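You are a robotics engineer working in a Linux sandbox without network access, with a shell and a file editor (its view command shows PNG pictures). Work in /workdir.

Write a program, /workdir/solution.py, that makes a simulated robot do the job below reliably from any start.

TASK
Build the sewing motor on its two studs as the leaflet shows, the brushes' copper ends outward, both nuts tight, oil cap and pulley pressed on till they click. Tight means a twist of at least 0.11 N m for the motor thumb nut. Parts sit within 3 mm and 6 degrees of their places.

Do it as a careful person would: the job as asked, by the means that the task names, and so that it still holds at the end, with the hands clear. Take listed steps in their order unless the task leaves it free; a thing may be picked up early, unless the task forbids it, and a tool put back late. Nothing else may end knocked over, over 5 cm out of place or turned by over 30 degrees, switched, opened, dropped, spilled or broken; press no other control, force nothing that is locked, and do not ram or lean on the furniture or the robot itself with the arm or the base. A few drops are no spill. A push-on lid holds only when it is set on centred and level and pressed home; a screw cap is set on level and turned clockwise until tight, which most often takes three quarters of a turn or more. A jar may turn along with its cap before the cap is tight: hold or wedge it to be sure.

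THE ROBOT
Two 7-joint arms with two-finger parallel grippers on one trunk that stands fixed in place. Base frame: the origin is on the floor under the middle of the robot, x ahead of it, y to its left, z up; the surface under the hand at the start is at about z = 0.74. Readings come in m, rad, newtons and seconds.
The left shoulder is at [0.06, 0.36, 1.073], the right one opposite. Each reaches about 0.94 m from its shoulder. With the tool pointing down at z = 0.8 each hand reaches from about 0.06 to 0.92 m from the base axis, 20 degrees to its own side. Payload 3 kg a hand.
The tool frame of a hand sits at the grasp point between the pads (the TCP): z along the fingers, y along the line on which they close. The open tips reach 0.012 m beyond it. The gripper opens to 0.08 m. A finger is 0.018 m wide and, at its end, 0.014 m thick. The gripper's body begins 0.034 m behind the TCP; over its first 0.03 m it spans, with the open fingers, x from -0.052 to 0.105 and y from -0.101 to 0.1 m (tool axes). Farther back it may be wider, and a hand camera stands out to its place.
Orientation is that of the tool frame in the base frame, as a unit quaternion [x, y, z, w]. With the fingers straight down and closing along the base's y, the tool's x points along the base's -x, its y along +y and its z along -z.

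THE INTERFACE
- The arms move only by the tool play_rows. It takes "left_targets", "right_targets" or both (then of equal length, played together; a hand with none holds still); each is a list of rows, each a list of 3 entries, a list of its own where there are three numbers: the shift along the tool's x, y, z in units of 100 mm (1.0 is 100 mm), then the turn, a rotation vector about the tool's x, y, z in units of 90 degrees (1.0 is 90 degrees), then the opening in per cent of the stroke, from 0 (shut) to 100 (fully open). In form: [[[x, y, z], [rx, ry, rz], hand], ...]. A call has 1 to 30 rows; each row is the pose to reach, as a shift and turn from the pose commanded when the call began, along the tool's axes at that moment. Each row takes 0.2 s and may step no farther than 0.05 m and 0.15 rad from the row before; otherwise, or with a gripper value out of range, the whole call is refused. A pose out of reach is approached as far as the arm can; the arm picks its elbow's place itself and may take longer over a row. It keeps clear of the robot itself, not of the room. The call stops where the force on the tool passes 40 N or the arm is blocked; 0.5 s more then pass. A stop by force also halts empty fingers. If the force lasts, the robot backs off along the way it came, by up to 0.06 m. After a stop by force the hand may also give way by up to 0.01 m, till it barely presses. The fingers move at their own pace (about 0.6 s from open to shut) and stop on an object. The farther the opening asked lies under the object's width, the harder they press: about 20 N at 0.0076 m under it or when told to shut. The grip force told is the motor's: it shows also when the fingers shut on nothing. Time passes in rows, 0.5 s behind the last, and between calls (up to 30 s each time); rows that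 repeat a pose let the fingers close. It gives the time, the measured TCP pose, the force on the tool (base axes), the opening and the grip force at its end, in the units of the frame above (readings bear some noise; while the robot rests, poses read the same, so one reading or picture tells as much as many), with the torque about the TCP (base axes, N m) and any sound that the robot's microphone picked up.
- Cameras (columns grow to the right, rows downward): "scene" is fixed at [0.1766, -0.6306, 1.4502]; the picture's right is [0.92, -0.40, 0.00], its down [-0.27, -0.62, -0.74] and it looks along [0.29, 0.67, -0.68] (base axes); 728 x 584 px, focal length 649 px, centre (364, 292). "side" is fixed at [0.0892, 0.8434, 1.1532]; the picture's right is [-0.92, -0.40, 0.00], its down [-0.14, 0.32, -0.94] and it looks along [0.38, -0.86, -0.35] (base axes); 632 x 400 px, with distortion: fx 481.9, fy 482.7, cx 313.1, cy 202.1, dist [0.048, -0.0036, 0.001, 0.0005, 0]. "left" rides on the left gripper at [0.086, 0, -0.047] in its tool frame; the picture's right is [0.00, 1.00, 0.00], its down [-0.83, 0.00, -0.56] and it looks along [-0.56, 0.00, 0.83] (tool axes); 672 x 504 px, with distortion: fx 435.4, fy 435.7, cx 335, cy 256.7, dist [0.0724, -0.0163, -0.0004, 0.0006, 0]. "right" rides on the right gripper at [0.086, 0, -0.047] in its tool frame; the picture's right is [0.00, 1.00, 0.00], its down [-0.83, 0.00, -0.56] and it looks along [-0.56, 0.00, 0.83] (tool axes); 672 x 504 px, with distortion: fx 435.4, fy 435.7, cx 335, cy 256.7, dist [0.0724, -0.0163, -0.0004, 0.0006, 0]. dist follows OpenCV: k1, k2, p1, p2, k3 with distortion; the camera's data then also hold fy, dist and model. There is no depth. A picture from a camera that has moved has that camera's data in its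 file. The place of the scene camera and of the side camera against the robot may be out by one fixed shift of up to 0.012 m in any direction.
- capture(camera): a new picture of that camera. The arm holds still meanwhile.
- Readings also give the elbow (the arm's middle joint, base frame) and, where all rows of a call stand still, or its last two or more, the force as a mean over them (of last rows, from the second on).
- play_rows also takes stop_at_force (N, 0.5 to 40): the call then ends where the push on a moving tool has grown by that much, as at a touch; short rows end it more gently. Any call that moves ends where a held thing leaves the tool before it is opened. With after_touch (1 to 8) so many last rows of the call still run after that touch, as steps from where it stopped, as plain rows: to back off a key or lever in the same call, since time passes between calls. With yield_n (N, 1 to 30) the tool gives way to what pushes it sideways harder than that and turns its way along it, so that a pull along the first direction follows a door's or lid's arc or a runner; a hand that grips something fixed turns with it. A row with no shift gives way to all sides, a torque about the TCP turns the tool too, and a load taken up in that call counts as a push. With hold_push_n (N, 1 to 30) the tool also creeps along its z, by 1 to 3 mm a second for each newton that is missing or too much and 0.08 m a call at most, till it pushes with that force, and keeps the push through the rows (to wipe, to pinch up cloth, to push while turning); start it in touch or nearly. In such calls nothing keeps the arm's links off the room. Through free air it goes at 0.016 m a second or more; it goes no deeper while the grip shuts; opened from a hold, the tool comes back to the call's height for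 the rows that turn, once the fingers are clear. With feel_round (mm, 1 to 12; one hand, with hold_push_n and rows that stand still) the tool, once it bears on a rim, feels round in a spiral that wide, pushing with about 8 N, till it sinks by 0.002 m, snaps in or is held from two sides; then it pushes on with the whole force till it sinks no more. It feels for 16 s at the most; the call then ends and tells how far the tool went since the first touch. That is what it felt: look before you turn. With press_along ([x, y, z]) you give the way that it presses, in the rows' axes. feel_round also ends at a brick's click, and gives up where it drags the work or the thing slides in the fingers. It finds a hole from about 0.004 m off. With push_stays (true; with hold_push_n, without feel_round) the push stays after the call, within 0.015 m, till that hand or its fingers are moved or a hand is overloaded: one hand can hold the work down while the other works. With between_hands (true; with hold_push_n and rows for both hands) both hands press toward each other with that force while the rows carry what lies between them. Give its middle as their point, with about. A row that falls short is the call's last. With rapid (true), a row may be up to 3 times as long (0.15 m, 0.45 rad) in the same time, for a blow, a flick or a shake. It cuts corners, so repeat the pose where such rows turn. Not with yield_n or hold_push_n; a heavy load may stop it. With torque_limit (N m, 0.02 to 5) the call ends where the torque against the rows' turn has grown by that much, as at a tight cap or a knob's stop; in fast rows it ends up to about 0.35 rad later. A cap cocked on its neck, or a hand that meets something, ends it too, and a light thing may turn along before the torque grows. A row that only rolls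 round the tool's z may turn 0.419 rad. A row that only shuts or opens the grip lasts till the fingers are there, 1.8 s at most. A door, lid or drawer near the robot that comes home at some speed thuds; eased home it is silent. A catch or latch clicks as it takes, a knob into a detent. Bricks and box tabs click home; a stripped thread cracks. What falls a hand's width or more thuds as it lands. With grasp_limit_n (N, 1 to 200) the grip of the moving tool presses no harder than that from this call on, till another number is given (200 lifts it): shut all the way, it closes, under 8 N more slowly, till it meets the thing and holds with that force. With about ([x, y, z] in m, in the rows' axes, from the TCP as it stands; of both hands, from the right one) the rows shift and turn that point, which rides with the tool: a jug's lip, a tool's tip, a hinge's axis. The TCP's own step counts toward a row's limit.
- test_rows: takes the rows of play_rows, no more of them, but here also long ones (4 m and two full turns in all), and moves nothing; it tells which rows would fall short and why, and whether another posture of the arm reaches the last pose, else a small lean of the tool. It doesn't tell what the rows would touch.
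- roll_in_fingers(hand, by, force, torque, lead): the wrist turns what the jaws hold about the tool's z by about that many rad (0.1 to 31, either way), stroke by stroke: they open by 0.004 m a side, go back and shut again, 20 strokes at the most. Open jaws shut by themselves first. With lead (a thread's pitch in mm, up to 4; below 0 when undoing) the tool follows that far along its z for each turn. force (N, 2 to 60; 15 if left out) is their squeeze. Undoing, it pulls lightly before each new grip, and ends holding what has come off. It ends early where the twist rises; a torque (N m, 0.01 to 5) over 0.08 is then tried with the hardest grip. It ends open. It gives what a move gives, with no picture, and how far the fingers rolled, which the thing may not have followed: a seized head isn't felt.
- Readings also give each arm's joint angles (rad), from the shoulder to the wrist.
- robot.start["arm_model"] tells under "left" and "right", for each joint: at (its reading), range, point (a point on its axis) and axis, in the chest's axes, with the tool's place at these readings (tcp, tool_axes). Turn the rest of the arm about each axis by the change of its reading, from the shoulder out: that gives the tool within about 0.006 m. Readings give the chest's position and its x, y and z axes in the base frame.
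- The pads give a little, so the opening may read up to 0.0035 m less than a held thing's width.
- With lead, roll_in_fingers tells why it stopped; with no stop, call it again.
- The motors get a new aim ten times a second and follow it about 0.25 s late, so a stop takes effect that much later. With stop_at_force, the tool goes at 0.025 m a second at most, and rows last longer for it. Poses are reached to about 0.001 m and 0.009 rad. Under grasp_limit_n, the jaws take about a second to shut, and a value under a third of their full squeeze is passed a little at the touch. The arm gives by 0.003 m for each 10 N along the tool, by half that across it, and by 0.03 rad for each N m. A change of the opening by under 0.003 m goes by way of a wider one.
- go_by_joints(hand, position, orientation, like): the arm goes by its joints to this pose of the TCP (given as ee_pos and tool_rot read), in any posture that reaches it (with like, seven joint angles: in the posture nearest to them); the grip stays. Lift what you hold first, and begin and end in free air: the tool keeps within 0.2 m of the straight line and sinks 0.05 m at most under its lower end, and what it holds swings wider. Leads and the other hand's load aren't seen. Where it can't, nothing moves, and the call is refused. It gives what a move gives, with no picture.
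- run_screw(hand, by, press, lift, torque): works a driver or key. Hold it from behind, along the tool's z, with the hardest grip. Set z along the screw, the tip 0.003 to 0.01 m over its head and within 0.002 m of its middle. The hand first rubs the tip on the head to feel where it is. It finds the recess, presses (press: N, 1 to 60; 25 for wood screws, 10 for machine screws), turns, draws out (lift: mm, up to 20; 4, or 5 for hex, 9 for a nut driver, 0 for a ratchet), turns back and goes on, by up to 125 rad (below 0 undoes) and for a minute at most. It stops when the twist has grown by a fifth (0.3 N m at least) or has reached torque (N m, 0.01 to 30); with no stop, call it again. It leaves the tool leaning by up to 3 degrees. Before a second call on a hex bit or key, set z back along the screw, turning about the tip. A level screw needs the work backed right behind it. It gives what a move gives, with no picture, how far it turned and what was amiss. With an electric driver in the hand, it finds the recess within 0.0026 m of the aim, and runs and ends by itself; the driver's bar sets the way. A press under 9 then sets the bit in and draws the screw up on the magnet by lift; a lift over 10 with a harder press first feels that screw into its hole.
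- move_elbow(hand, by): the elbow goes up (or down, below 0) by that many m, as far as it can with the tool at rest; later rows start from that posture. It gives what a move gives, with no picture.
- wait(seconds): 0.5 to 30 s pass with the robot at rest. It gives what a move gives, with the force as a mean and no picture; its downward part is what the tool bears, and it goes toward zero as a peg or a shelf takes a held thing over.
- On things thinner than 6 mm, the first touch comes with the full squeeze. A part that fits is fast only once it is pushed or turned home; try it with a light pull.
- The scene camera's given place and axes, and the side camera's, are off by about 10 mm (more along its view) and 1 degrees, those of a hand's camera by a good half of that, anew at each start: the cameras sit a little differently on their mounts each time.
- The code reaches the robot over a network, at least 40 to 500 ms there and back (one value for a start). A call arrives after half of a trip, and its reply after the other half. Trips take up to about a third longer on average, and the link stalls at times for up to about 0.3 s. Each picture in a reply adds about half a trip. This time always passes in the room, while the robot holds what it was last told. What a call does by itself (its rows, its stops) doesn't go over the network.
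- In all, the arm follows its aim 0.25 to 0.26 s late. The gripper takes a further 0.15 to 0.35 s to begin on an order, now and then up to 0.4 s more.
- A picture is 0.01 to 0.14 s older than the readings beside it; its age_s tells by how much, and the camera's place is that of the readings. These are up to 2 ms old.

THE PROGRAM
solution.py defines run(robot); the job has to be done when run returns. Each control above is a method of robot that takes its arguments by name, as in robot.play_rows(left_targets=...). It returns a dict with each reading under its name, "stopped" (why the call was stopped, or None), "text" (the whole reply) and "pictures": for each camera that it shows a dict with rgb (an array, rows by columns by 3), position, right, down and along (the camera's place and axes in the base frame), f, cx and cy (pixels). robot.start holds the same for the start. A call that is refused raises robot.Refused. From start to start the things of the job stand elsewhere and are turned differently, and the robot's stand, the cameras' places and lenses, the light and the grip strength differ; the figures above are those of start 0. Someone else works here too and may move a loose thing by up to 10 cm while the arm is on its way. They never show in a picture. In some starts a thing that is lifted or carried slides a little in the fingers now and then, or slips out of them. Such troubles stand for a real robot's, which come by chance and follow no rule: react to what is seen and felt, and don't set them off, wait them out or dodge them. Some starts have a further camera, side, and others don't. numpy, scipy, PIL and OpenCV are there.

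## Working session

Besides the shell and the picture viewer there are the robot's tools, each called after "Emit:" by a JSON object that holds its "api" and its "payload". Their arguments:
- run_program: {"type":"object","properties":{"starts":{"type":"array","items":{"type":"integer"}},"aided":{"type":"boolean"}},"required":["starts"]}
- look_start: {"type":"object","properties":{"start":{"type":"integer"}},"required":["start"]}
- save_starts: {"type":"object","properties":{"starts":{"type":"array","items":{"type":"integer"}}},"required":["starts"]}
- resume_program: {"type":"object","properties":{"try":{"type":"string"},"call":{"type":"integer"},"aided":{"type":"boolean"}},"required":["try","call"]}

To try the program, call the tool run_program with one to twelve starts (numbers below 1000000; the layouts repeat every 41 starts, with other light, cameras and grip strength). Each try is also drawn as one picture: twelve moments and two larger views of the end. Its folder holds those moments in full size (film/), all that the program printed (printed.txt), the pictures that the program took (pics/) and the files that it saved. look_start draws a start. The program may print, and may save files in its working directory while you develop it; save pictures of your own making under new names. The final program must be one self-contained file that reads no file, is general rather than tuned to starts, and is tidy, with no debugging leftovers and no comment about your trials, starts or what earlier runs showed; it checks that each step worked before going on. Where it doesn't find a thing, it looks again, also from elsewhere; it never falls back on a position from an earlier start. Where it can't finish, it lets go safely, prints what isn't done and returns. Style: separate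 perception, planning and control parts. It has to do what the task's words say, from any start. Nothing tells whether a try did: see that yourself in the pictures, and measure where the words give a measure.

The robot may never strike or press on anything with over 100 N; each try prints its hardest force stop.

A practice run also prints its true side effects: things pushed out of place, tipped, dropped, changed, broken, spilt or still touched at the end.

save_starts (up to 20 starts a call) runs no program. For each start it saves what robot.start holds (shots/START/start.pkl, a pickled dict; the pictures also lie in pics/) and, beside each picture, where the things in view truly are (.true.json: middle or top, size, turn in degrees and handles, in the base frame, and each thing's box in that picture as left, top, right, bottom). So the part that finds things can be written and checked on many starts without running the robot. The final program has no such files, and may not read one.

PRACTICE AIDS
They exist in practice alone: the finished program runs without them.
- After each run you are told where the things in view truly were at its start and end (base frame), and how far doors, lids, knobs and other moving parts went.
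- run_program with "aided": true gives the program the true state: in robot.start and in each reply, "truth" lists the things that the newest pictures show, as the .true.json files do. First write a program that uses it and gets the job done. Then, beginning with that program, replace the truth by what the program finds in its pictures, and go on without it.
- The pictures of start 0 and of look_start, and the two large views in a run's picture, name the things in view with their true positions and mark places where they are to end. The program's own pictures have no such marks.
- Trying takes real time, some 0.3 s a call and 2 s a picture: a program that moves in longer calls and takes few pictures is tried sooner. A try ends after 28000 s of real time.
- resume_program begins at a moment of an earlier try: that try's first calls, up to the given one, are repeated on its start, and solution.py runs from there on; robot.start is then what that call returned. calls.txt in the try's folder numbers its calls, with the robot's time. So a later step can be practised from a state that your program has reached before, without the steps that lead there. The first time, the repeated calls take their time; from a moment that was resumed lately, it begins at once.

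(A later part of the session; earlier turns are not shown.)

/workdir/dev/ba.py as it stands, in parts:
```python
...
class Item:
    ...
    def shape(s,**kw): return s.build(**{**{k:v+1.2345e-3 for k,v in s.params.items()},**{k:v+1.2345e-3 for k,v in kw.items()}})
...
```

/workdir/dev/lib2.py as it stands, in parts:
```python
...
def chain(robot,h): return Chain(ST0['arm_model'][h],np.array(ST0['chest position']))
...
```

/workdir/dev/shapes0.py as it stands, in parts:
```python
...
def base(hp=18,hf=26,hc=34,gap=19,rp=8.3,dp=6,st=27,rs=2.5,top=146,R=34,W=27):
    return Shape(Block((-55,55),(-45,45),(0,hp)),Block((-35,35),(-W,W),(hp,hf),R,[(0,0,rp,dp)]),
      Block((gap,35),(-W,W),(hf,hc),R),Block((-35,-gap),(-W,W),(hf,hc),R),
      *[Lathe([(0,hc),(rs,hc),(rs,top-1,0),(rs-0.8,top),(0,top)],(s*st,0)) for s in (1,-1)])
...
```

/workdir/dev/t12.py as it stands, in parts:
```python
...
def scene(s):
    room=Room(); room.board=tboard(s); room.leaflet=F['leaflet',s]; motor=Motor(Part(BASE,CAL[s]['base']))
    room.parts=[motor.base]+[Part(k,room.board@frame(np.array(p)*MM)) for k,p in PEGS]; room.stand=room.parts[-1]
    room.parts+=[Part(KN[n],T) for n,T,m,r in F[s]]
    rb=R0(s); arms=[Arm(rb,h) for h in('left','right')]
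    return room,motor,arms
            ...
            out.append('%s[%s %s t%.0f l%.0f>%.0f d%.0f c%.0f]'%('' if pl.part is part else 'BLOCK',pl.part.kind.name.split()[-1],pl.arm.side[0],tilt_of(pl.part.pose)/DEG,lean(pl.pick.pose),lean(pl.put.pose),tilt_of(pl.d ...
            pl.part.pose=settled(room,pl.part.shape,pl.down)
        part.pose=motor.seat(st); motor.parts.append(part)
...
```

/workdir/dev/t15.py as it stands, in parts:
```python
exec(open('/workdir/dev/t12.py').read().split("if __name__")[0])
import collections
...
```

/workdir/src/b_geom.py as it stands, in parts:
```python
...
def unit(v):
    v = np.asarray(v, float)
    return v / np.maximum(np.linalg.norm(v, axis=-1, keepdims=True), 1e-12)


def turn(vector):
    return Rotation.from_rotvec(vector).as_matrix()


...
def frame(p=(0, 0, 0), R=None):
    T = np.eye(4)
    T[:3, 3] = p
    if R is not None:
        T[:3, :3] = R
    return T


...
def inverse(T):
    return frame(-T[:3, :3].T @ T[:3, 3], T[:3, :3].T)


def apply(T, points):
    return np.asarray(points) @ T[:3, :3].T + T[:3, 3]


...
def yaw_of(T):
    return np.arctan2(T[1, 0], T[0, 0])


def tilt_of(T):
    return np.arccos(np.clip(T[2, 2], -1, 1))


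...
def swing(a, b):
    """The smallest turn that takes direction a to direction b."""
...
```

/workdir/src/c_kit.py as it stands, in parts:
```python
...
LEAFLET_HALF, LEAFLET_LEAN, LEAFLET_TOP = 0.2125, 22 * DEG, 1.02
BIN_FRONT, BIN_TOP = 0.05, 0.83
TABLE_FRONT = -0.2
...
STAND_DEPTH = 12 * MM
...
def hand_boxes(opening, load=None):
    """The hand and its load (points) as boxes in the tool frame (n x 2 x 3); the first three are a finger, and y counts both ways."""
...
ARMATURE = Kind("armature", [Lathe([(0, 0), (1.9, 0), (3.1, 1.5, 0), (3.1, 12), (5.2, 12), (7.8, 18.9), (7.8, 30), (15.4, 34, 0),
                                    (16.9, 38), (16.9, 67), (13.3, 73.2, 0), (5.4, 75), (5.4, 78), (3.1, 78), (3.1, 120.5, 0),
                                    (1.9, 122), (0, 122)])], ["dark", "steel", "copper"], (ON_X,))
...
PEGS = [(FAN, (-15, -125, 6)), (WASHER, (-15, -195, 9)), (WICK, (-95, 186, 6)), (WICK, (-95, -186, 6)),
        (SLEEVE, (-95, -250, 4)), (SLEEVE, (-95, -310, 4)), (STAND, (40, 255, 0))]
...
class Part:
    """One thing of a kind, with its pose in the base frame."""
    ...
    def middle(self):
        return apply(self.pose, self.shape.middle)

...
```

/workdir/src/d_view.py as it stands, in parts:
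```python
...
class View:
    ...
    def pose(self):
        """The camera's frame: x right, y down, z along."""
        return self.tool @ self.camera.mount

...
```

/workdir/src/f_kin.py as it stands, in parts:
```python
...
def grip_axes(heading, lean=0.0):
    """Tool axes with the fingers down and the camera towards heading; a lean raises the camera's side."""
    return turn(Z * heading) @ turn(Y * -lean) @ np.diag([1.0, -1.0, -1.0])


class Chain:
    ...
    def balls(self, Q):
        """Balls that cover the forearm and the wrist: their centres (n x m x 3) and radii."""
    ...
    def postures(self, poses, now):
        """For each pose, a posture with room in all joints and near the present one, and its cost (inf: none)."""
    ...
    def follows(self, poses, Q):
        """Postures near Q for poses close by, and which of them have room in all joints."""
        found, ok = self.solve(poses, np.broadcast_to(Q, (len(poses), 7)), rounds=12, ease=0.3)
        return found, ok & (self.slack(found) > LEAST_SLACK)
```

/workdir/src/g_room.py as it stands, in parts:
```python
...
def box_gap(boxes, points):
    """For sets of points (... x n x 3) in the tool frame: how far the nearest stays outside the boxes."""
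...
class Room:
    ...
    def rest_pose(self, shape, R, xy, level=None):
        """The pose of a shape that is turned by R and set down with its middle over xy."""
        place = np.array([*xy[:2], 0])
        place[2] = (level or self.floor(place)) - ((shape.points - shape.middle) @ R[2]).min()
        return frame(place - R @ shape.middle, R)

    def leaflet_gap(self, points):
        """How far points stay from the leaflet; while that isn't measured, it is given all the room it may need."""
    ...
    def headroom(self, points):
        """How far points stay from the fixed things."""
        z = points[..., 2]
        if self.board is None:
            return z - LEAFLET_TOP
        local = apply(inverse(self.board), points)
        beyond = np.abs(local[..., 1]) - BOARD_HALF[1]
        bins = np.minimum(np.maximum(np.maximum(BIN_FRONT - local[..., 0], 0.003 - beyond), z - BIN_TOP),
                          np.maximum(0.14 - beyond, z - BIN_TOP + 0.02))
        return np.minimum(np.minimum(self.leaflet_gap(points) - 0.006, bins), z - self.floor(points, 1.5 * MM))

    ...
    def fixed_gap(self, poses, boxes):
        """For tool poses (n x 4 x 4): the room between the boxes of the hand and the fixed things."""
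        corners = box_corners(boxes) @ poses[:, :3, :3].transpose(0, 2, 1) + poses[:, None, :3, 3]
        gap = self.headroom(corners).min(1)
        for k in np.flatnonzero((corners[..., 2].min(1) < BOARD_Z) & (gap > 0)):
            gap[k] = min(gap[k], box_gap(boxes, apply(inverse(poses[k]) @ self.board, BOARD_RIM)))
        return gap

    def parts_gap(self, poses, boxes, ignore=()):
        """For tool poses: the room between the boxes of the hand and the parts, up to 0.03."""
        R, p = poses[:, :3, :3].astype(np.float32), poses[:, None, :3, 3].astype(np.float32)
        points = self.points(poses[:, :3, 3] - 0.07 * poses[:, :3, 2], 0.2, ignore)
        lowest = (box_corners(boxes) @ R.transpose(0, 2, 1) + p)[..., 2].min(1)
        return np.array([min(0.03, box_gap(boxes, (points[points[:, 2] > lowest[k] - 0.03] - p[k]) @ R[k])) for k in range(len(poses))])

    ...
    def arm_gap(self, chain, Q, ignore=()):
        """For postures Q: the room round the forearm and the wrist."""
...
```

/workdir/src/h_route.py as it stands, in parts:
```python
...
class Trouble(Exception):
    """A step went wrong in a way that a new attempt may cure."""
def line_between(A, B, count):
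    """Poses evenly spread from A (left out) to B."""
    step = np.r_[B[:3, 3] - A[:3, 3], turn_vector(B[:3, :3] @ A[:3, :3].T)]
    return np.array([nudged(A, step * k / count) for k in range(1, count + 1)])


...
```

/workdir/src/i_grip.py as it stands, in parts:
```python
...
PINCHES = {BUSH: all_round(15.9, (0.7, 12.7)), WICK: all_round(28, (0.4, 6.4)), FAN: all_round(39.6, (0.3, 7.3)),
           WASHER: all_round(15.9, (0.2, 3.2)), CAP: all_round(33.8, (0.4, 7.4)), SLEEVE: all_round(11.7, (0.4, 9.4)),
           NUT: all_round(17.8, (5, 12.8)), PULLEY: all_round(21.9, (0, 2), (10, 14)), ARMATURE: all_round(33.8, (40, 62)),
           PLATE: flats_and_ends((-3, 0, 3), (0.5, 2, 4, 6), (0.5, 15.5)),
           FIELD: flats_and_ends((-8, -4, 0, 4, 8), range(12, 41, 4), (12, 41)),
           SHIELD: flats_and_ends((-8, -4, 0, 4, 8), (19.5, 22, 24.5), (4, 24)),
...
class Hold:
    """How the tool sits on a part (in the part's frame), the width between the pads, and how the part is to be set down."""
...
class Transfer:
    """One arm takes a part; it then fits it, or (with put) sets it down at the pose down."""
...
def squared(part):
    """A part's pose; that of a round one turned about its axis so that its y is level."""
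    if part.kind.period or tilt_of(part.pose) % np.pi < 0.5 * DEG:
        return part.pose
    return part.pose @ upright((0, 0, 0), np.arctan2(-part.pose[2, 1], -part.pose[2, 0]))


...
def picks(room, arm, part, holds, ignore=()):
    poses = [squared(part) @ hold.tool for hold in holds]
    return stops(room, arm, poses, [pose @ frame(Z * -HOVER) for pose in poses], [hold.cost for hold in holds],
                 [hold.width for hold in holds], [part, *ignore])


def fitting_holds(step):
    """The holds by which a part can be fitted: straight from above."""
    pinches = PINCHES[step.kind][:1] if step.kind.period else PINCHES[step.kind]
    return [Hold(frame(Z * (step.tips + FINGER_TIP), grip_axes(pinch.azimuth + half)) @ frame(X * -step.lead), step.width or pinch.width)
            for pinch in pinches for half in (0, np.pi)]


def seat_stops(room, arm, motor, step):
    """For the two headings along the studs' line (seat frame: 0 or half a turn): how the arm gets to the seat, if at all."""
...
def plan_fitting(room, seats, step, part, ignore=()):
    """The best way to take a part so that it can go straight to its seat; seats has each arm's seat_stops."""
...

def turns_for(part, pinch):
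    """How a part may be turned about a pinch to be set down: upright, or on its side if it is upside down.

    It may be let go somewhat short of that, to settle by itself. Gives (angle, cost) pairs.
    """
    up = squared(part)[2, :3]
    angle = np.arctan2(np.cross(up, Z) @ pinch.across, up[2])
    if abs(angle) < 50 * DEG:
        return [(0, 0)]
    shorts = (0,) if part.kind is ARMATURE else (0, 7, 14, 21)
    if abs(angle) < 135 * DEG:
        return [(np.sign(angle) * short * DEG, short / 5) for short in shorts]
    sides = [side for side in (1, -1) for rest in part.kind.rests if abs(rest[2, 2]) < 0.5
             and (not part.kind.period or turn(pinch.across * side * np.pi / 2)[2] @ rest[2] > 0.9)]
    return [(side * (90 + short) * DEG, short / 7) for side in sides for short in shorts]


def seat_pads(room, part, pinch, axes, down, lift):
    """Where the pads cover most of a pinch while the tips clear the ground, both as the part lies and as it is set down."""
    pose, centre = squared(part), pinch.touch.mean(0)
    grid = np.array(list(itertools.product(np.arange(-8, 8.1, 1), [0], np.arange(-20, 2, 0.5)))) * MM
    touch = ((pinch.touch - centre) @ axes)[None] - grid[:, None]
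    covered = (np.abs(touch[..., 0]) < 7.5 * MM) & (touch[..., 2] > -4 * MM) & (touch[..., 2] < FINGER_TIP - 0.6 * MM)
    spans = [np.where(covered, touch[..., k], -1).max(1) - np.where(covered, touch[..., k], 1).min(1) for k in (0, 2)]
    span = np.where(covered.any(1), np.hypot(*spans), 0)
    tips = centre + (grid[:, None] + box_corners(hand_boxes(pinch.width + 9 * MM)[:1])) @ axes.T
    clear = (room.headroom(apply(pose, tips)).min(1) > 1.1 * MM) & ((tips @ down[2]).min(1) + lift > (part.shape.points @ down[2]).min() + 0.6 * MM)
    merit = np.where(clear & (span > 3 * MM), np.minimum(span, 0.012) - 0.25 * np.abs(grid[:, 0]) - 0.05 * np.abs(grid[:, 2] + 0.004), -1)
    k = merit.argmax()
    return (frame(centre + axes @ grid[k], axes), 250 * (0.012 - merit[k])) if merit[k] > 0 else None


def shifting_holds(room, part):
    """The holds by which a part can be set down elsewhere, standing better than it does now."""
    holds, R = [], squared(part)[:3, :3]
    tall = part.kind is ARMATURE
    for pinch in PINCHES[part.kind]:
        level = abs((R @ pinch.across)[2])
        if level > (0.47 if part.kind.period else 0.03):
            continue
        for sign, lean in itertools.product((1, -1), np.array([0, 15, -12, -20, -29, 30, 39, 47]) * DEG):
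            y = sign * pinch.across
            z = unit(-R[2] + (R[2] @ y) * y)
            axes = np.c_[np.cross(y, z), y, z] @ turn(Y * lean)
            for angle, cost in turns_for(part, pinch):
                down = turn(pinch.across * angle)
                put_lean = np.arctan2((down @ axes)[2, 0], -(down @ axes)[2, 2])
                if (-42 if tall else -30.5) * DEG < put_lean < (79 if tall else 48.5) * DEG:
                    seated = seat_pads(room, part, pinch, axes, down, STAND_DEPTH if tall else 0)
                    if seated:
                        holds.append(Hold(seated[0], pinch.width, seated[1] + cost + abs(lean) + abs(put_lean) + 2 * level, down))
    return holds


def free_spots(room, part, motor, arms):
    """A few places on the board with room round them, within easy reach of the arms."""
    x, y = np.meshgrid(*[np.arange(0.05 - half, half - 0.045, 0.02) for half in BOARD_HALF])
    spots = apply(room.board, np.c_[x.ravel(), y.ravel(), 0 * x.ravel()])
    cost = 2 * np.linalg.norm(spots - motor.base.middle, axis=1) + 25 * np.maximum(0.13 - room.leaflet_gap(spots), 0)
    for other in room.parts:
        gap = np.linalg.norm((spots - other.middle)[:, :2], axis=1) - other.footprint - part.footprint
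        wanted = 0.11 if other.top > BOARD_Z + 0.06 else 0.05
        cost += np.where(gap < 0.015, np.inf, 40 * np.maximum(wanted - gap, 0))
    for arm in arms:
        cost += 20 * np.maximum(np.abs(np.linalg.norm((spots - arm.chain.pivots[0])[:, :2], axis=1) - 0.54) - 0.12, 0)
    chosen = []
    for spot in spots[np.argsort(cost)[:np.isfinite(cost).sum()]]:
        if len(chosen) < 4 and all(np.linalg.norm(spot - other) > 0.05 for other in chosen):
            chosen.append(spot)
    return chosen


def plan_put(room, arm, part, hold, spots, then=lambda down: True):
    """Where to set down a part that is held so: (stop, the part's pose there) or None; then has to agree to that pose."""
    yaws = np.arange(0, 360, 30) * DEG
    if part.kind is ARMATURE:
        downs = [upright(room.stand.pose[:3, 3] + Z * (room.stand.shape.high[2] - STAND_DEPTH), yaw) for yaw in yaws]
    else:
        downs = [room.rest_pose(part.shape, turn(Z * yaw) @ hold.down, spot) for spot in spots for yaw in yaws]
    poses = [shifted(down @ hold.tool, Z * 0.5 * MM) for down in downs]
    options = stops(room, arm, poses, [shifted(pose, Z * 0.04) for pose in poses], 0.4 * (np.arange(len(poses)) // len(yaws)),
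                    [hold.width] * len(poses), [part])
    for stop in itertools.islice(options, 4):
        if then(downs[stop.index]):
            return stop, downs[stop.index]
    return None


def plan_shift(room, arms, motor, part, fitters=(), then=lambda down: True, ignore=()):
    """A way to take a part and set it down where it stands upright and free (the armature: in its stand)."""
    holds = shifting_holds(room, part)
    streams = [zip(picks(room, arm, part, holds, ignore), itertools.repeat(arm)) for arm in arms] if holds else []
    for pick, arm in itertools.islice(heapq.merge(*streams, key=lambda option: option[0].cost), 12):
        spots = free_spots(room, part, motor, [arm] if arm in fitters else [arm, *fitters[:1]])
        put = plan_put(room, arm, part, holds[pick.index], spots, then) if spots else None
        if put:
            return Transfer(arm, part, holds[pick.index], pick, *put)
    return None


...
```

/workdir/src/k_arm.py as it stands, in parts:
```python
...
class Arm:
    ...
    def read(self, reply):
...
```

View /tmp/m.png

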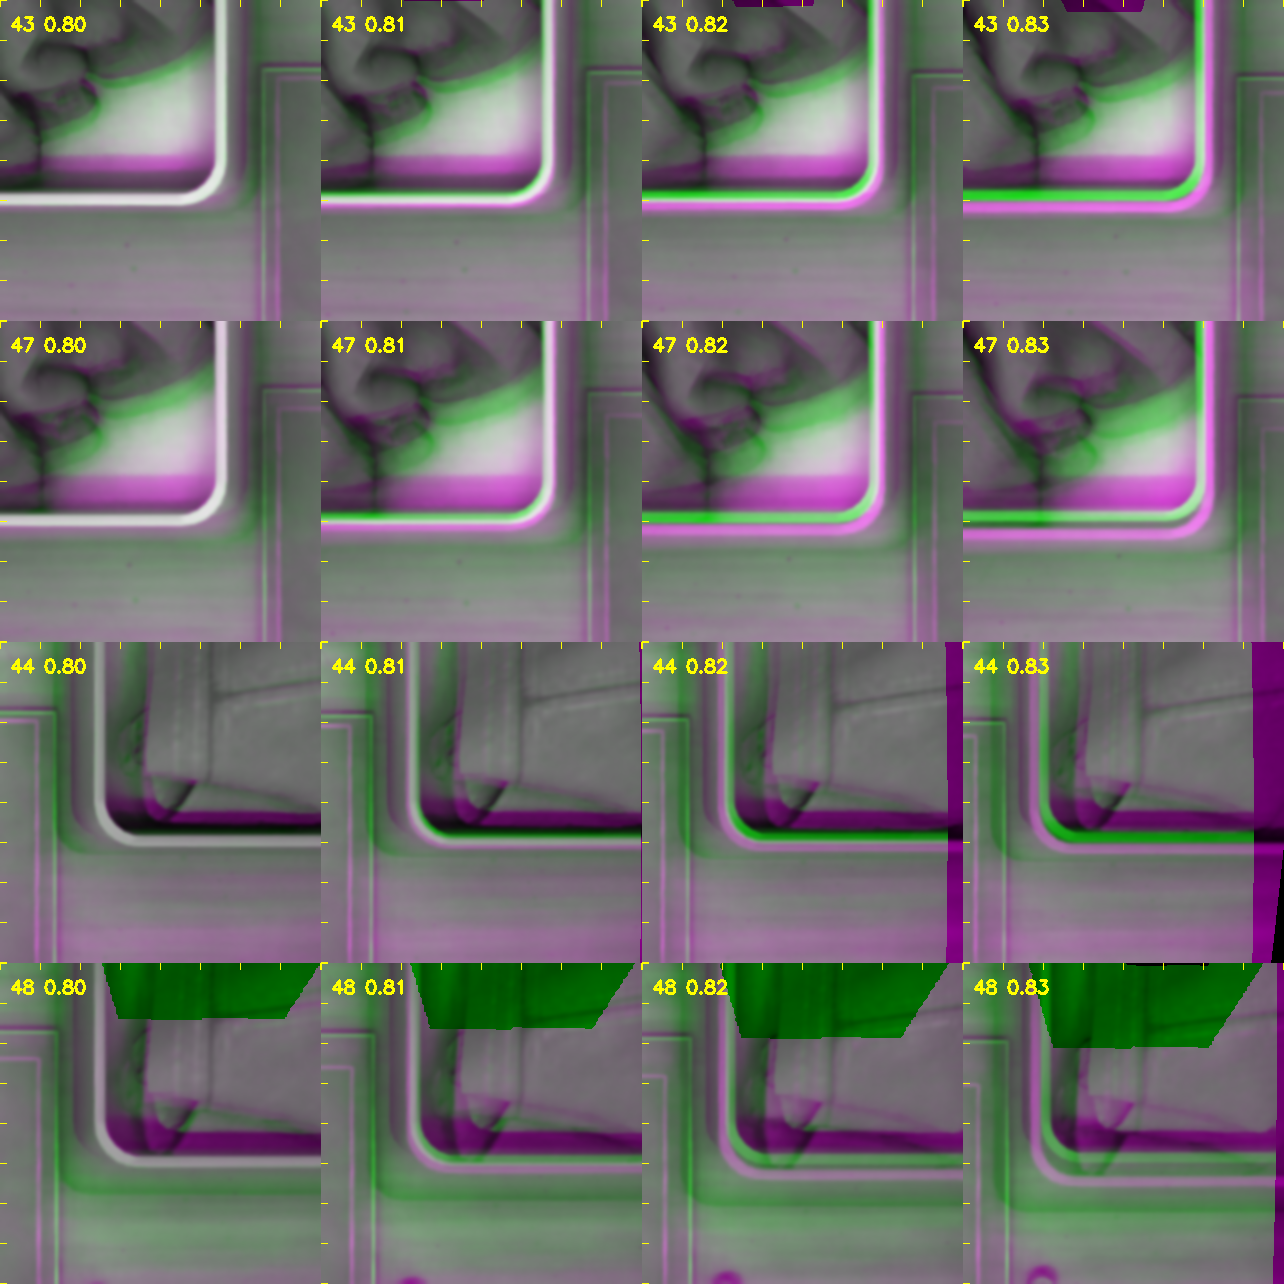

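```bash
cd /workdir; export OMP_NUM_THREADS=1 OPENBLAS_NUM_THREADS=1; python - <<'E'
import re
p='src/c_kit.py'; s=open(p).read()
s=s.replace("BIN_FRONT, BIN_TOP = 0.05, 0.83","BIN_FRONT, BIN_TOP = 0.072, 0.806"); open(p,'w').write(s)
p='src/g_room.py'; s=open(p).read()
s=s.replace("np.maximum(0.14 - beyond, z - BIN_TOP + 0.02))","np.maximum(0.17 - beyond, z - BIN_TOP))"); open(p,'w').write(s)
p='src/i_grip.py'; s=open(p).read()
a=s.index("def turns_for"); b=s.index("def seat_pads")
s=s[:a]+'''def rightings(part, pinch):
    """How a part may be turned about a pinch to be set down: upright, or on its side if it is upside down.

    It may be let go somewhat short of that, to settle by itself. Gives pairs of its axes when set down and a cost.
    """
    up = squared(part)[2, :3]
    angle = np.arctan2(np.cross(up, Z) @ pinch.across, up[2])
    shorts = (0,) if part.kind is ARMATURE or abs(angle) < 50 * DEG else (0, 7, 14, 21)
    if abs(angle) < 135 * DEG:
        return [(turn(pinch.across * np.sign(angle) * short * DEG), short / 5) for short in shorts]
    sides = [side for side in (1, -1) for rest in part.kind.rests if abs(rest[2, 2]) < 0.5
             and (not part.kind.period or turn(pinch.across * side * np.pi / 2)[2] @ rest[2] > 0.9)]
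    return [(turn(pinch.across * side * (90 + short) * DEG), short / 7) for side in sides for short in shorts]


def levelled(R):
    """The axes that a part takes when it is let go on level ground."""
    axis = R[:, 2]
    return swing(axis, axis * ([0, 0, 1] if abs(axis[2]) > 0.7 else [1, 1, 0])) @ R


'''+s[b:]
a=s.index("def shifting_holds"); b=s.index("def free_spots")
s=s[:a]+'''def shifting_holds(room, part, righting):
    """The holds by which a part can be set down elsewhere: as it lies, or (righting) standing better than that."""
    holds, R = [], squared(part)[:3, :3]
    in_stand = righting and part.kind is ARMATURE
    for pinch in PINCHES[part.kind]:
        level = abs((R @ pinch.across)[2])
        if level > (0.47 if part.kind.period else 0.03):
            continue
        for sign, lean in itertools.product((1, -1), np.array([0, 15, -12, -20, -29, 30, 39, 47]) * DEG):
            y = sign * pinch.across
            z = unit(-R[2] + (R[2] @ y) * y)
            axes = np.c_[np.cross(y, z), y, z] @ turn(Y * lean)
            for down, cost in rightings(part, pinch) if righting else [(levelled(R), 0)]:
                put_lean = np.arctan2((down @ axes)[2, 0], -(down @ axes)[2, 2])
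                if -30.5 * DEG < put_lean < (79 if in_stand else 48.5) * DEG:
                    tool, grip_cost = seat_pads(room, part, pinch, axes, down, STAND_DEPTH if in_stand else 0)
                    if grip_cost < np.inf and box_gap(hand_boxes(pinch.width)[3:], apply(inverse(tool), part.shape.points)) > 0.003:
                        holds.append(Hold(tool, pinch.width, grip_cost + cost + 2 * (lean ** 2 + put_lean ** 2 + level), down))
    return holds


'''+s[b:]
s=s.replace("return (frame(centre + axes @ grid[k], axes), 250 * (0.012 - merit[k])) if merit[k] > 0 else None","return frame(centre + axes @ grid[k], axes), 250 * (0.012 - merit[k]) if merit[k] > 0 else np.inf")
s=s.replace("    if part.kind is ARMATURE:\n        downs","    if part.kind is ARMATURE and tilt_of(hold.down) < 50 * DEG:\n        downs")
a=s.index("def plan_shift")
s=s[:a]+'''def plan_shift(room, arms, motor, part, righting, fitters=(), then=lambda down: True, ignore=()):
    """A way to take a part and set it down with room round it (the armature, when it is righted: in its stand)."""
    holds = shifting_holds(room, part, righting)
    streams = [zip(picks(room, arm, part, holds, ignore), itertools.repeat(arm)) for arm in arms] if holds else []
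    for pick, arm in itertools.islice(heapq.merge(*streams, key=lambda option: option[0].cost), 12):
        spots = free_spots(room, part, motor, [arm] if arm in fitters else [arm, *fitters[:1]])
        put = plan_put(room, arm, part, holds[pick.index], spots, then, ignore) if spots else None
        if put:
            return Transfer(arm, part, holds[pick.index], pick, *put)
    return None


def plan_step(room, arms, motor, step, part):
    """The next transfer towards fitting a part: straight to its seat, else to a better place, else clearing its neighbour away."""
    seats = {arm: seat_stops(room, arm, motor, step) for arm in arms}
    fitters = [arm for arm in arms if seats[arm]]
    if not fitters:
        raise Trouble("no arm reaches the motor")

    def can_go_on(down):
        there = Part(part.kind, settled(room, part.shape, down))
        if tilt_of(down) < 50 * DEG:
            return plan_fitting(room, seats, step, there, [part])
        return plan_shift(room, arms, motor, there, True, fitters, ignore=[part])

    def best(ignore=()):
        plan = plan_fitting(room, seats, step, part, ignore) or plan_shift(room, arms, motor, part, True, fitters, can_go_on, ignore)
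        if plan is None and tilt_of(part.pose) > 50 * DEG:
            return plan_shift(room, arms, motor, part, False, fitters, can_go_on, ignore)
        return plan

    plan = best()
    near = sorted((other for other in room.parts if other is not part and other.kind in PINCHES and other not in motor.parts
                   and not other.on_peg), key=lambda other: np.linalg.norm(other.middle - part.middle) - other.shape.radius)
    for other in near[:3]:
        if plan is None and best([other]):
            plan = plan_shift(room, arms, motor, other, False)
    if plan is None:
        raise Trouble("no way to take the %s" % part.kind.name)
    return plan


def settled(room, shape, down):
    """How a shape that is let go at a slant will come to lie."""
    return down if tilt_of(down) < 0.5 * DEG else room.rest_pose(shape, levelled(down[:3, :3]), apply(down, shape.middle))
'''
s=s.replace("def plan_put(room, arm, part, hold, spots, then=lambda down: True):","def plan_put(room, arm, part, hold, spots, then=lambda down: True, ignore=()):")
s=s.replace("[hold.width] * len(poses), [part])","[hold.width] * len(poses), [part, *ignore])")
open(p,'w').write(s)
p='dev/t12.py'; s=open(p).read()
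s=s.replace("[Part(k,room.board@frame(np.array(p)*MM)) for k,p in PEGS]","[Part(k,room.board@frame(np.array(p)*MM),True) for k,p in PEGS]")
s=s.replace("pl.part.pose=settled(room,pl.part.shape,pl.down)","pl.part.pose=settled(room,pl.part.shape,pl.down); pl.part.on_peg=pl.part.kind is ARMATURE and tilt_of(pl.down)<0.5")
open(p,'w').write(s)
E
(timeout 560 python dev/t12.py 41 61 > /tmp/a.txt 2>&1 &) ; timeout 560 python dev/t12.py 61 81 > /tmp/b.txt 2>&1; sleep 5; cat /tmp/a.txt /tmp/b.txt
```

```text
41 17s [stack l t0 l30>30 d0 c2] [armature l t90 l-29>61 d0 c5] [bush l t0 l-12>-12 d0 c2]
42 21s [brush l t0 l0>0 d0 c1] [armature l t90 l-12>78 d0 c4] **second nut: no way to take the thumb nut **pulley: no way to take the pulley
43 25s [brush l t0 l-0>0 d0 c0] [armature l t90 l15>15 d90 c0] [armature l t90 l-12>78 d0 c5] [shield l t17 l30>42 d0 c5] [nut l t0 l-20>-20 d0 c3]
44 28s [brush l t0 l15>15 d0 c3] **armature: no way to take the armature [nut l t0 l-12>-12 d0 c2] **second nut: no way to take the thumb nut
45 48s [bush l t0 l30>30 d0 c4] [wick l t0 l15>15 d0 c5] BLOCK[armature l t90 l15>15 d90 c1] [armature l t90 l-20>70 d0 c4] [shield l t12 l-12>-24 d0 c1] [bush l t90 l47>-29 d14 c7] [nut l t180 l47>-29 d104 c7] [nut l t90 l47>-29 d14 c8] [pulley l t180 l47>-29 d104 c5] [pulley l t90 l47>-29 d14 c6]
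46 37s [wick l t0 l15>15 d0 c4] [plate l t16 l30>44 d0 c5] (first brush c2.3 o5) [stack l t16 l15>30 d0 c3] [armature l t90 l0>0 d90 c0] [armature l t90 l-29>61 d0 c4] [nut l t180 l-29>47 d104 c7] [nut l t90 l39>-30 d21 c9]
47 34s [brush l t0 l0>-0 d0 c1] **second brush: no way to take the carbon brush [armature l t90 l-29>61 d0 c3] [shield l t0 l-12>-12 d0 c0] [nut l t0 l30>30 d0 c3] [nut l t180 l47>-29 d104 c7] [nut l t90 l-29>47 d14 c8]
48 57s **armature: no way to take the armature **upper bush: no way to take the bearing bush **first nut: no way to take the thumb nut **second nut: no way to take the thumb nut
49 16s **second brush: no way to take the carbon brush [armature l t90 l-12>78 d0 c4]
50 22s [bush l t0 l-29>-29 d0 c3] [brush l t0 l-12>-12 d0 c3] [armature l t90 l-29>61 d0 c5]
51 31s [bush l t0 l30>30 d0 c3] [plate l t0 l0>-0 d0 c0] [armature l t90 l-20>70 d0 c4] [nut l t0 l-12>-12 d0 c2]
61 23s [wick l t0 l15>15 d0 c4] **brush plate: no way to take the brush plate [brush l t0 l30>30 d0 c2] MISSING second brush [armature l t90 l-29>61 d0 c4]
62 30s [wick l t0 l15>15 d0 c4] [plate l t0 l30>30 d0 c3] [brush l t0 l-29>-29 d0 c3] [armature l t90 l-20>-20 d90 c1] [armature l t90 l-20>70 d0 c4] [bush l t90 l47>-29 d14 c7] **first nut: no way to take the thumb nut
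63 25s [brush l t180 l47>-22 d111 c9] [brush l t90 l47>-29 d14 c8] [stack l t0 l-0>0 d0 c0] **armature: no way to take the armature [shield l t0 l-20>-20 d0 c1]
64 25s [plate l t0 l0>0 d0 c0] [armature l t90 l-12>78 d0 c4] **oil cap: no way to take the oil cap [pulley l t0 l30>30 d0 c4]
65 14s [armature l t90 l-29>61 d0 c3]
66 61s [plate l t0 l0>-0 d0 c0] [armature l t90 l-20>70 d0 c4] **oil cap: no way to take the oil cap [nut l t0 l-12>-12 d0 c2] [nut l t0 l39>39 d0 c5] [pulley l t0 l15>15 d0 c3]
67 15s [armature l t90 l-29>61 d0 c4]
68 17s [brush l t0 l0>0 d0 c0] [armature l t90 l-29>61 d0 c6]
69 172s MISSING second brush [armature l t90 l-29>61 d0 c4] **fan: no way to take the fan **thrust washer: no way to take the thrust washer **upper bush: no way to take the bearing bush [cap l t0 l-12>-12 d0 c3] [sleeve l t0 l-20>-20 d0 c3] [sleeve l t0 l47>47 d0 c7] **second nut: no way to take the thumb nut **pulley: no way to take the pulley
70 27s [bush l t0 l30>30 d0 c2] [wick l t0 l15>15 d0 c5] [brush l t0 l-0>-0 d0 c1] [armature l t90 l-20>70 d0 c6]
71 15s [armature l t90 l-20>70 d0 c4]
72 23s [plate l t0 l-0>0 d0 c0] [armature l t90 l-12>78 d0 c4] **oil cap: no way to take the oil cap [nut l t0 l-20>-20 d0 c2]
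73 35s [brush l t0 l15>15 d0 c2] [brush l t0 l15>15 d0 c1] [armature l t90 l39>39 d90 c4] [armature l t90 l-12>78 d0 c4] [shield l t0 l-0>0 d0 c0] **second nut: no way to take the thumb nut
74 33s [armature l t90 l-20>70 d0 c4] **first nut: no way to take the thumb nut [pulley l t0 l-20>-20 d0 c3]
75 28s [brush l t0 l-12>-12 d0 c1] [armature l t90 l-29>61 d0 c4] [shield l t13 l39>47 d0 c4] [nut l t0 l-20>-20 d0 c2]
```

```bash
cd /workdir; export OMP_NUM_THREADS=1 OPENBLAS_NUM_THREADS=1; pkill -f t12.py; cat > dev/t15.py <<'E'
exec(open('/workdir/dev/t12.py').read().split("if __name__")[0])
import collections
def why(room,arm,poses,hovers,widths,ignore):
    out=[]
    poses=np.array(poses); Q,eff=arm.chain.postures(poses,arm.joints)
    for T,H,w,q,e in zip(poses,hovers,widths,Q,eff):
        path=np.array([T,*line_between(T,H,4)])
        if room.fixed_gap(T[None],hand_boxes(w+4*MM))[0]<0.8*MM: r='fixed'
        elif not np.isfinite(e): r='reach'
        elif room.fixed_gap(path,hand_boxes(w+4.5*MM)).min()<0.8*MM: r='fixedpath'
        elif room.parts_gap(path,hand_boxes(w+4.5*MM),ignore).min()<1*MM: r='parts'
        else:
            P,ok=arm.chain.follows(path,q)
            r='follow' if not ok.all() else 'armgap' if room.arm_gap(arm.chain,P[[0,-1]],ignore).min()<=0 else 'ok'
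        out.append(r)
    return out
for a in sys.argv[1:]:
  s,name=a.split(':'); s=int(s); room,motor,arms=scene(s)
  st=[x for x in STEPS if name in x.name][0]
  print('==',s,st.name,'board',room.board[:2,3],'base',motor.base.pose[:2,3],round(yaw_of(motor.base.pose)/DEG),'seats',{arm.side:list(seat_stops(room,arm,motor,st)) for arm in arms})
  for part in [p for p in room.parts if p.kind is st.kind]:
    print(' part at',part.middle.round(3),'local',apply(inverse(room.board),part.middle)[:2].round(3),'tilt %.0f leaflet %.0f'%(tilt_of(part.pose)/DEG,1e3*room.leaflet_gap(part.middle)))
    for lab,holds in (('fit',fitting_holds(st) if tilt_of(part.pose)<1 else []),('right',shifting_holds(room,part,True)),('lies',shifting_holds(room,part,False) if tilt_of(part.pose)>1 else [])):
        poses=[squared(part)@h.tool for h in holds]
        print('    ',lab,len(holds),[(arm.side,dict(collections.Counter(why(room,arm,poses,[p@frame(Z*-HOVER) for p in poses],[h.width for h in holds],[part])))) for arm in arms] if poses else '')
E
python dev/t15.py 42:nut 42:pulley 44:arma 44:nut 45:wick 45:bush 47:"first brush" 48:arma 48:bush 48:nut 49:"first brush" 61:plate
```

```text
== 42 first nut board [0.575 0.04 ] base [0.615  0.0391] -104 seats {'left': [1], 'right': [0]}
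 part at [ 0.46  -0.034  0.759] local [-0.115 -0.074] tilt 0 leaflet 299
     fit 24 [('left', {'ok': 24}), ('right', {'armgap': 24})]
     right 192 [('left', {'ok': 165, 'parts': 19, 'armgap': 2, 'reach': 6}), ('right', {'armgap': 167, 'parts': 19, 'reach': 6})]
     lies 0 
 part at [ 0.622 -0.393  0.747] local [ 0.047 -0.433] tilt 180 leaflet 244
     fit 0 
     right 32 [('left', {'fixed': 27, 'reach': 5}), ('right', {'fixed': 27, 'reach': 5})]
     lies 84 [('left', {'fixed': 69, 'reach': 15}), ('right', {'fixed': 69, 'armgap': 11, 'reach': 4})]
== 42 pulley board [0.575 0.04 ] base [0.615  0.0391] -104 seats {'left': [0, 1], 'right': [0, 1]}
 part at [ 0.686 -0.325  0.76 ] local [ 0.111 -0.365] tilt 0 leaflet 173
     fit 24 [('left', {'fixed': 16, 'reach': 8}), ('right', {'fixed': 16, 'armgap': 6, 'fixedpath': 2})]
     right 192 [('left', {'fixed': 140, 'reach': 52}), ('right', {'fixed': 140, 'armgap': 44, 'fixedpath': 4, 'parts': 3, 'reach': 1})]
     lies 0 
== 44 armature board [ 0.425 -0.01 ] base [ 0.336  -0.0038] -17 seats {'left': [0, 1], 'right': [0, 1]}
 part at [0.519 0.311 0.769] local [0.094 0.321] tilt 90 leaflet 93
     fit 0 
     right 3 [('left', {'fixed': 3}), ('right', {'fixed': 3})]
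     lies 14 [('left', {'fixed': 14}), ('right', {'fixed': 14})]
== 44 first nut board [ 0.425 -0.01 ] base [ 0.336  -0.0038] -17 seats {'left': [0, 1], 'right': [0]}
 part at [ 0.39  -0.394  0.759] local [-0.035 -0.384] tilt 0 leaflet 243
     fit 24 [('left', {'reach': 24}), ('right', {'armgap': 22, 'follow': 2})]
     right 192 [('left', {'reach': 117, 'ok': 56, 'fixed': 15, 'fixedpath': 4}), ('right', {'armgap': 138, 'follow': 15, 'reach': 14, 'fixed': 15, 'fixedpath': 10})]
     lies 0 
 part at [ 0.59  -0.344  0.747] local [ 0.165 -0.334] tilt 0 leaflet 190
     fit 24 [('left', {'fixed': 24}), ('right', {'fixed': 24})]
     right 54 [('left', {'fixed': 54}), ('right', {'fixed': 54})]
     lies 0 
== 45 lower wick board [0.425 0.09 ] base [0.4789 0.0722] -36 seats {'left': [0, 1], 'right': []}
 part at [0.33  0.276 0.761] local [-0.095  0.186] tilt 0 leaflet 290
     fit 24 [('left', {'reach': 16, 'follow': 8}), ('right', {'armgap': 24})]
     right 96 [('left', {'reach': 40, 'ok': 18, 'parts': 20, 'follow': 18}), ('right', {'armgap': 69, 'parts': 24, 'follow': 2, 'reach': 1})]
     lies 0 
 part at [ 0.33  -0.096  0.761] local [-0.095 -0.186] tilt 0 leaflet 278
     fit 24 [('left', {'ok': 24}), ('right', {'armgap': 24})]
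     right 96 [('left', {'ok': 95, 'parts': 1}), ('right', {'armgap': 91, 'reach': 4, 'parts': 1})]
     lies 0 
== 45 lower bush board [0.425 0.09 ] base [0.4789 0.0722] -36 seats {'left': [0, 1], 'right': []}
 part at [0.237 0.274 0.747] local [-0.188  0.184] tilt 0 leaflet 371
     fit 24 [('left', {'reach': 24}), ('right', {'armgap': 24})]
     right 192 [('left', {'reach': 116, 'ok': 19, 'parts': 3, 'fixed': 22, 'follow': 32}), ('right', {'armgap': 156, 'parts': 3, 'fixed': 22, 'follow': 3, 'reach': 8})]
     lies 0 
 part at [0.337 0.501 0.748] local [-0.088  0.411] tilt 90 leaflet 285
     fit 0 
     right 5 [('left', {'ok': 3, 'fixedpath': 2}), ('right', {'reach': 5})]
     lies 16 [('left', {'ok': 8, 'follow': 1, 'fixed': 6, 'fixedpath': 1}), ('right', {'reach': 10, 'fixed': 6})]
== 47 first brush board [ 0.475 -0.01 ] base [0.5212 0.0359] -14 seats {'left': [0, 1], 'right': []}
 part at [0.527 0.301 0.758] local [0.052 0.311] tilt 0 leaflet 133
     fit 2 [('left', {'fixed': 2}), ('right', {'fixed': 2})]
     right 32 [('left', {'fixed': 16, 'ok': 10, 'reach': 4, 'parts': 2}), ('right', {'fixed': 16, 'armgap': 9, 'parts': 3, 'reach': 4})]
     lies 0 
 part at [0.319 0.248 0.746] local [-0.156  0.258] tilt 180 leaflet 322
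     fit 0 
     right 0 
     lies 0 
== 48 armature board [ 0.525 -0.01 ] base [0.5362 0.0062] 89 seats {'left': [0, 1], 'right': [0, 1]}
 part at [0.458 0.036 0.769] local [-0.067  0.046] tilt 90 leaflet 277
     fit 0 
     right 3 [('left', {'parts': 3}), ('right', {'parts': 3})]
     lies 14 [('left', {'parts': 14}), ('right', {'parts': 14})]
== 48 lower bush board [ 0.525 -0.01 ] base [0.5362 0.0062] 89 seats {'left': [0, 1], 'right': []}
 part at [ 0.61  -0.349  0.759] local [ 0.085 -0.339] tilt 0 leaflet 136
     fit 24 [('left', {'fixed': 12, 'reach': 12}), ('right', {'fixed': 12, 'armgap': 12})]
     right 192 [('left', {'fixed': 112, 'reach': 80}), ('right', {'fixed': 112, 'armgap': 70, 'reach': 6, 'parts': 2, 'fixedpath': 2})]
     lies 0 
 part at [0.481 0.3   0.759] local [-0.044  0.31 ] tilt 0 leaflet 272
     fit 24 [('left', {'ok': 24}), ('right', {'armgap': 23, 'reach': 1})]
     right 192 [('left', {'ok': 72, 'parts': 106, 'reach': 13, 'fixedpath': 1}), ('right', {'armgap': 82, 'reach': 77, 'parts': 33})]
     lies 0 
== 48 first nut board [ 0.525 -0.01 ] base [0.5362 0.0062] 89 seats {'left': [0], 'right': [1]}
 part at [ 0.716 -0.261  0.747] local [ 0.191 -0.251] tilt 180 leaflet 40
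     fit 0 
     right 82 [('left', {'fixed': 69, 'reach': 13}), ('right', {'fixed': 69, 'armgap': 9, 'parts': 4})]
     lies 192 [('left', {'fixed': 161, 'reach': 31}), ('right', {'fixed': 161, 'fixedpath': 2, 'armgap': 25, 'parts': 4})]
 part at [ 0.516 -0.431  0.747] local [-0.009 -0.421] tilt 0 leaflet 225
     fit 24 [('left', {'fixed': 24}), ('right', {'fixed': 24})]
     right 102 [('left', {'fixed': 92, 'reach': 10}), ('right', {'fixed': 92, 'armgap': 8, 'fixedpath': 2})]
     lies 0 
== 49 first brush board [0.475 0.04 ] base [0.4979 0.0843] -100 seats {'left': [0, 1], 'right': []}
 part at [0.303 0.395 0.746] local [-0.172  0.355] tilt 0 leaflet 346
     fit 2 [('left', {'fixed': 2}), ('right', {'fixed': 2})]
     right 22 [('left', {'reach': 5, 'follow': 2, 'fixed': 15}), ('right', {'armgap': 5, 'reach': 2, 'fixed': 15})]
     lies 0 
 part at [0.455 0.358 0.758] local [-0.02   0.318] tilt 0 leaflet 210
     fit 2 [('left', {'ok': 2}), ('right', {'reach': 2})]
     right 32 [('left', {'parts': 23, 'ok': 8, 'reach': 1}), ('right', {'reach': 18, 'parts': 13, 'armgap': 1})]
     lies 0 
== 61 brush plate board [0.425 0.04 ] base [0.386  0.0722] 63 seats {'left': [0, 1], 'right': []}
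 part at [0.27  0.359 0.75 ] local [-0.155  0.319] tilt 4 leaflet 311
     fit 2 [('left', {'fixed': 2}), ('right', {'fixed': 2})]
     right 2 [('left', {'fixed': 2}), ('right', {'fixed': 2})]
     lies 0 
```

```bash
cd /workdir; export OMP_NUM_THREADS=1 OPENBLAS_NUM_THREADS=1; cat > dev/t18.py <<'E'
exec(open('/workdir/dev/t12.py').read().split("if __name__")[0])
room,motor,arms=scene(42)
for arm in arms:
    T=frame([0.46,0.2*arm.chain.side,0.77],grip_axes(0.3))
    Q,e=arm.chain.postures(T[None],arm.joints); c,r=arm.chain.balls(Q)
    print(arm.side,Q,e,room.arm_gap(arm.chain,Q)); print(c[0]); print(arm.chain.pivots, arm.chain.axes)
E
python dev/t18.py
```

```text
left [[ 0.3806  0.3647 -0.0001  2.5882 -0.0001  0.1886 -2.4612]] [0.5744] [0.148]
[[0.2363 0.2895 1.3387]
 [0.2837 0.2706 1.2181]
 [0.3311 0.2516 1.0976]
 [0.4007 0.2884 0.977 ]
 [0.3561 0.1769 0.977 ]
 [0.3784 0.2327 0.977 ]
 [0.4601 0.2    0.97  ]]
[[0.0601 0.36   1.0729]
 [0.0601 0.36   1.0729]
 [0.086  0.3559 1.3878]
 [0.1657 0.3354 1.381 ]
 [0.5291 0.2412 1.2656]
 [0.5291 0.2412 1.2656]
 [0.6142 0.219  1.1586]] [[ 0.      0.     -1.    ]
 [ 0.156   0.9878  0.    ]
 [-0.0821  0.013  -0.9965]
 [ 0.2485  0.9686 -0.0079]
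 [-0.8445  0.2207  0.488 ]
 [ 0.2528  0.9675  0.    ]
 [-0.0001  0.      1.    ]]
right [[ 0.3696  0.3648  0.008   2.5884 -0.015   0.1885 -3.0495]] [0.6538] [-0.0529]
[[ 0.2368 -0.2908  1.3387]
 [ 0.2841 -0.2717  1.2181]
 [ 0.3314 -0.2526  1.0976]
 [ 0.3557 -0.1781  0.977 ]
 [ 0.4016 -0.289   0.977 ]
 [ 0.3787 -0.2335  0.977 ]
 [ 0.46   -0.1999  0.77  ]]
[[ 0.0601 -0.36    1.0729]
 [ 0.0601 -0.36    1.0729]
 [ 0.0188 -0.3632  1.3862]
 [ 0.0999 -0.3526  1.397 ]
 [ 0.4774 -0.3044  1.3001]
 [ 0.4774 -0.3044  1.3001]
 [ 0.5647 -0.2934  1.1931]] [[ 0.      0.      1.    ]
 [-0.0773  0.997   0.    ]
 [-0.1307 -0.0101  0.9914]
 [-0.1285  0.9917 -0.0068]
 [ 0.8886  0.1121 -0.4447]
 [-0.1251  0.9921  0.0001]
 [-0.0001  0.     -1.    ]]
```

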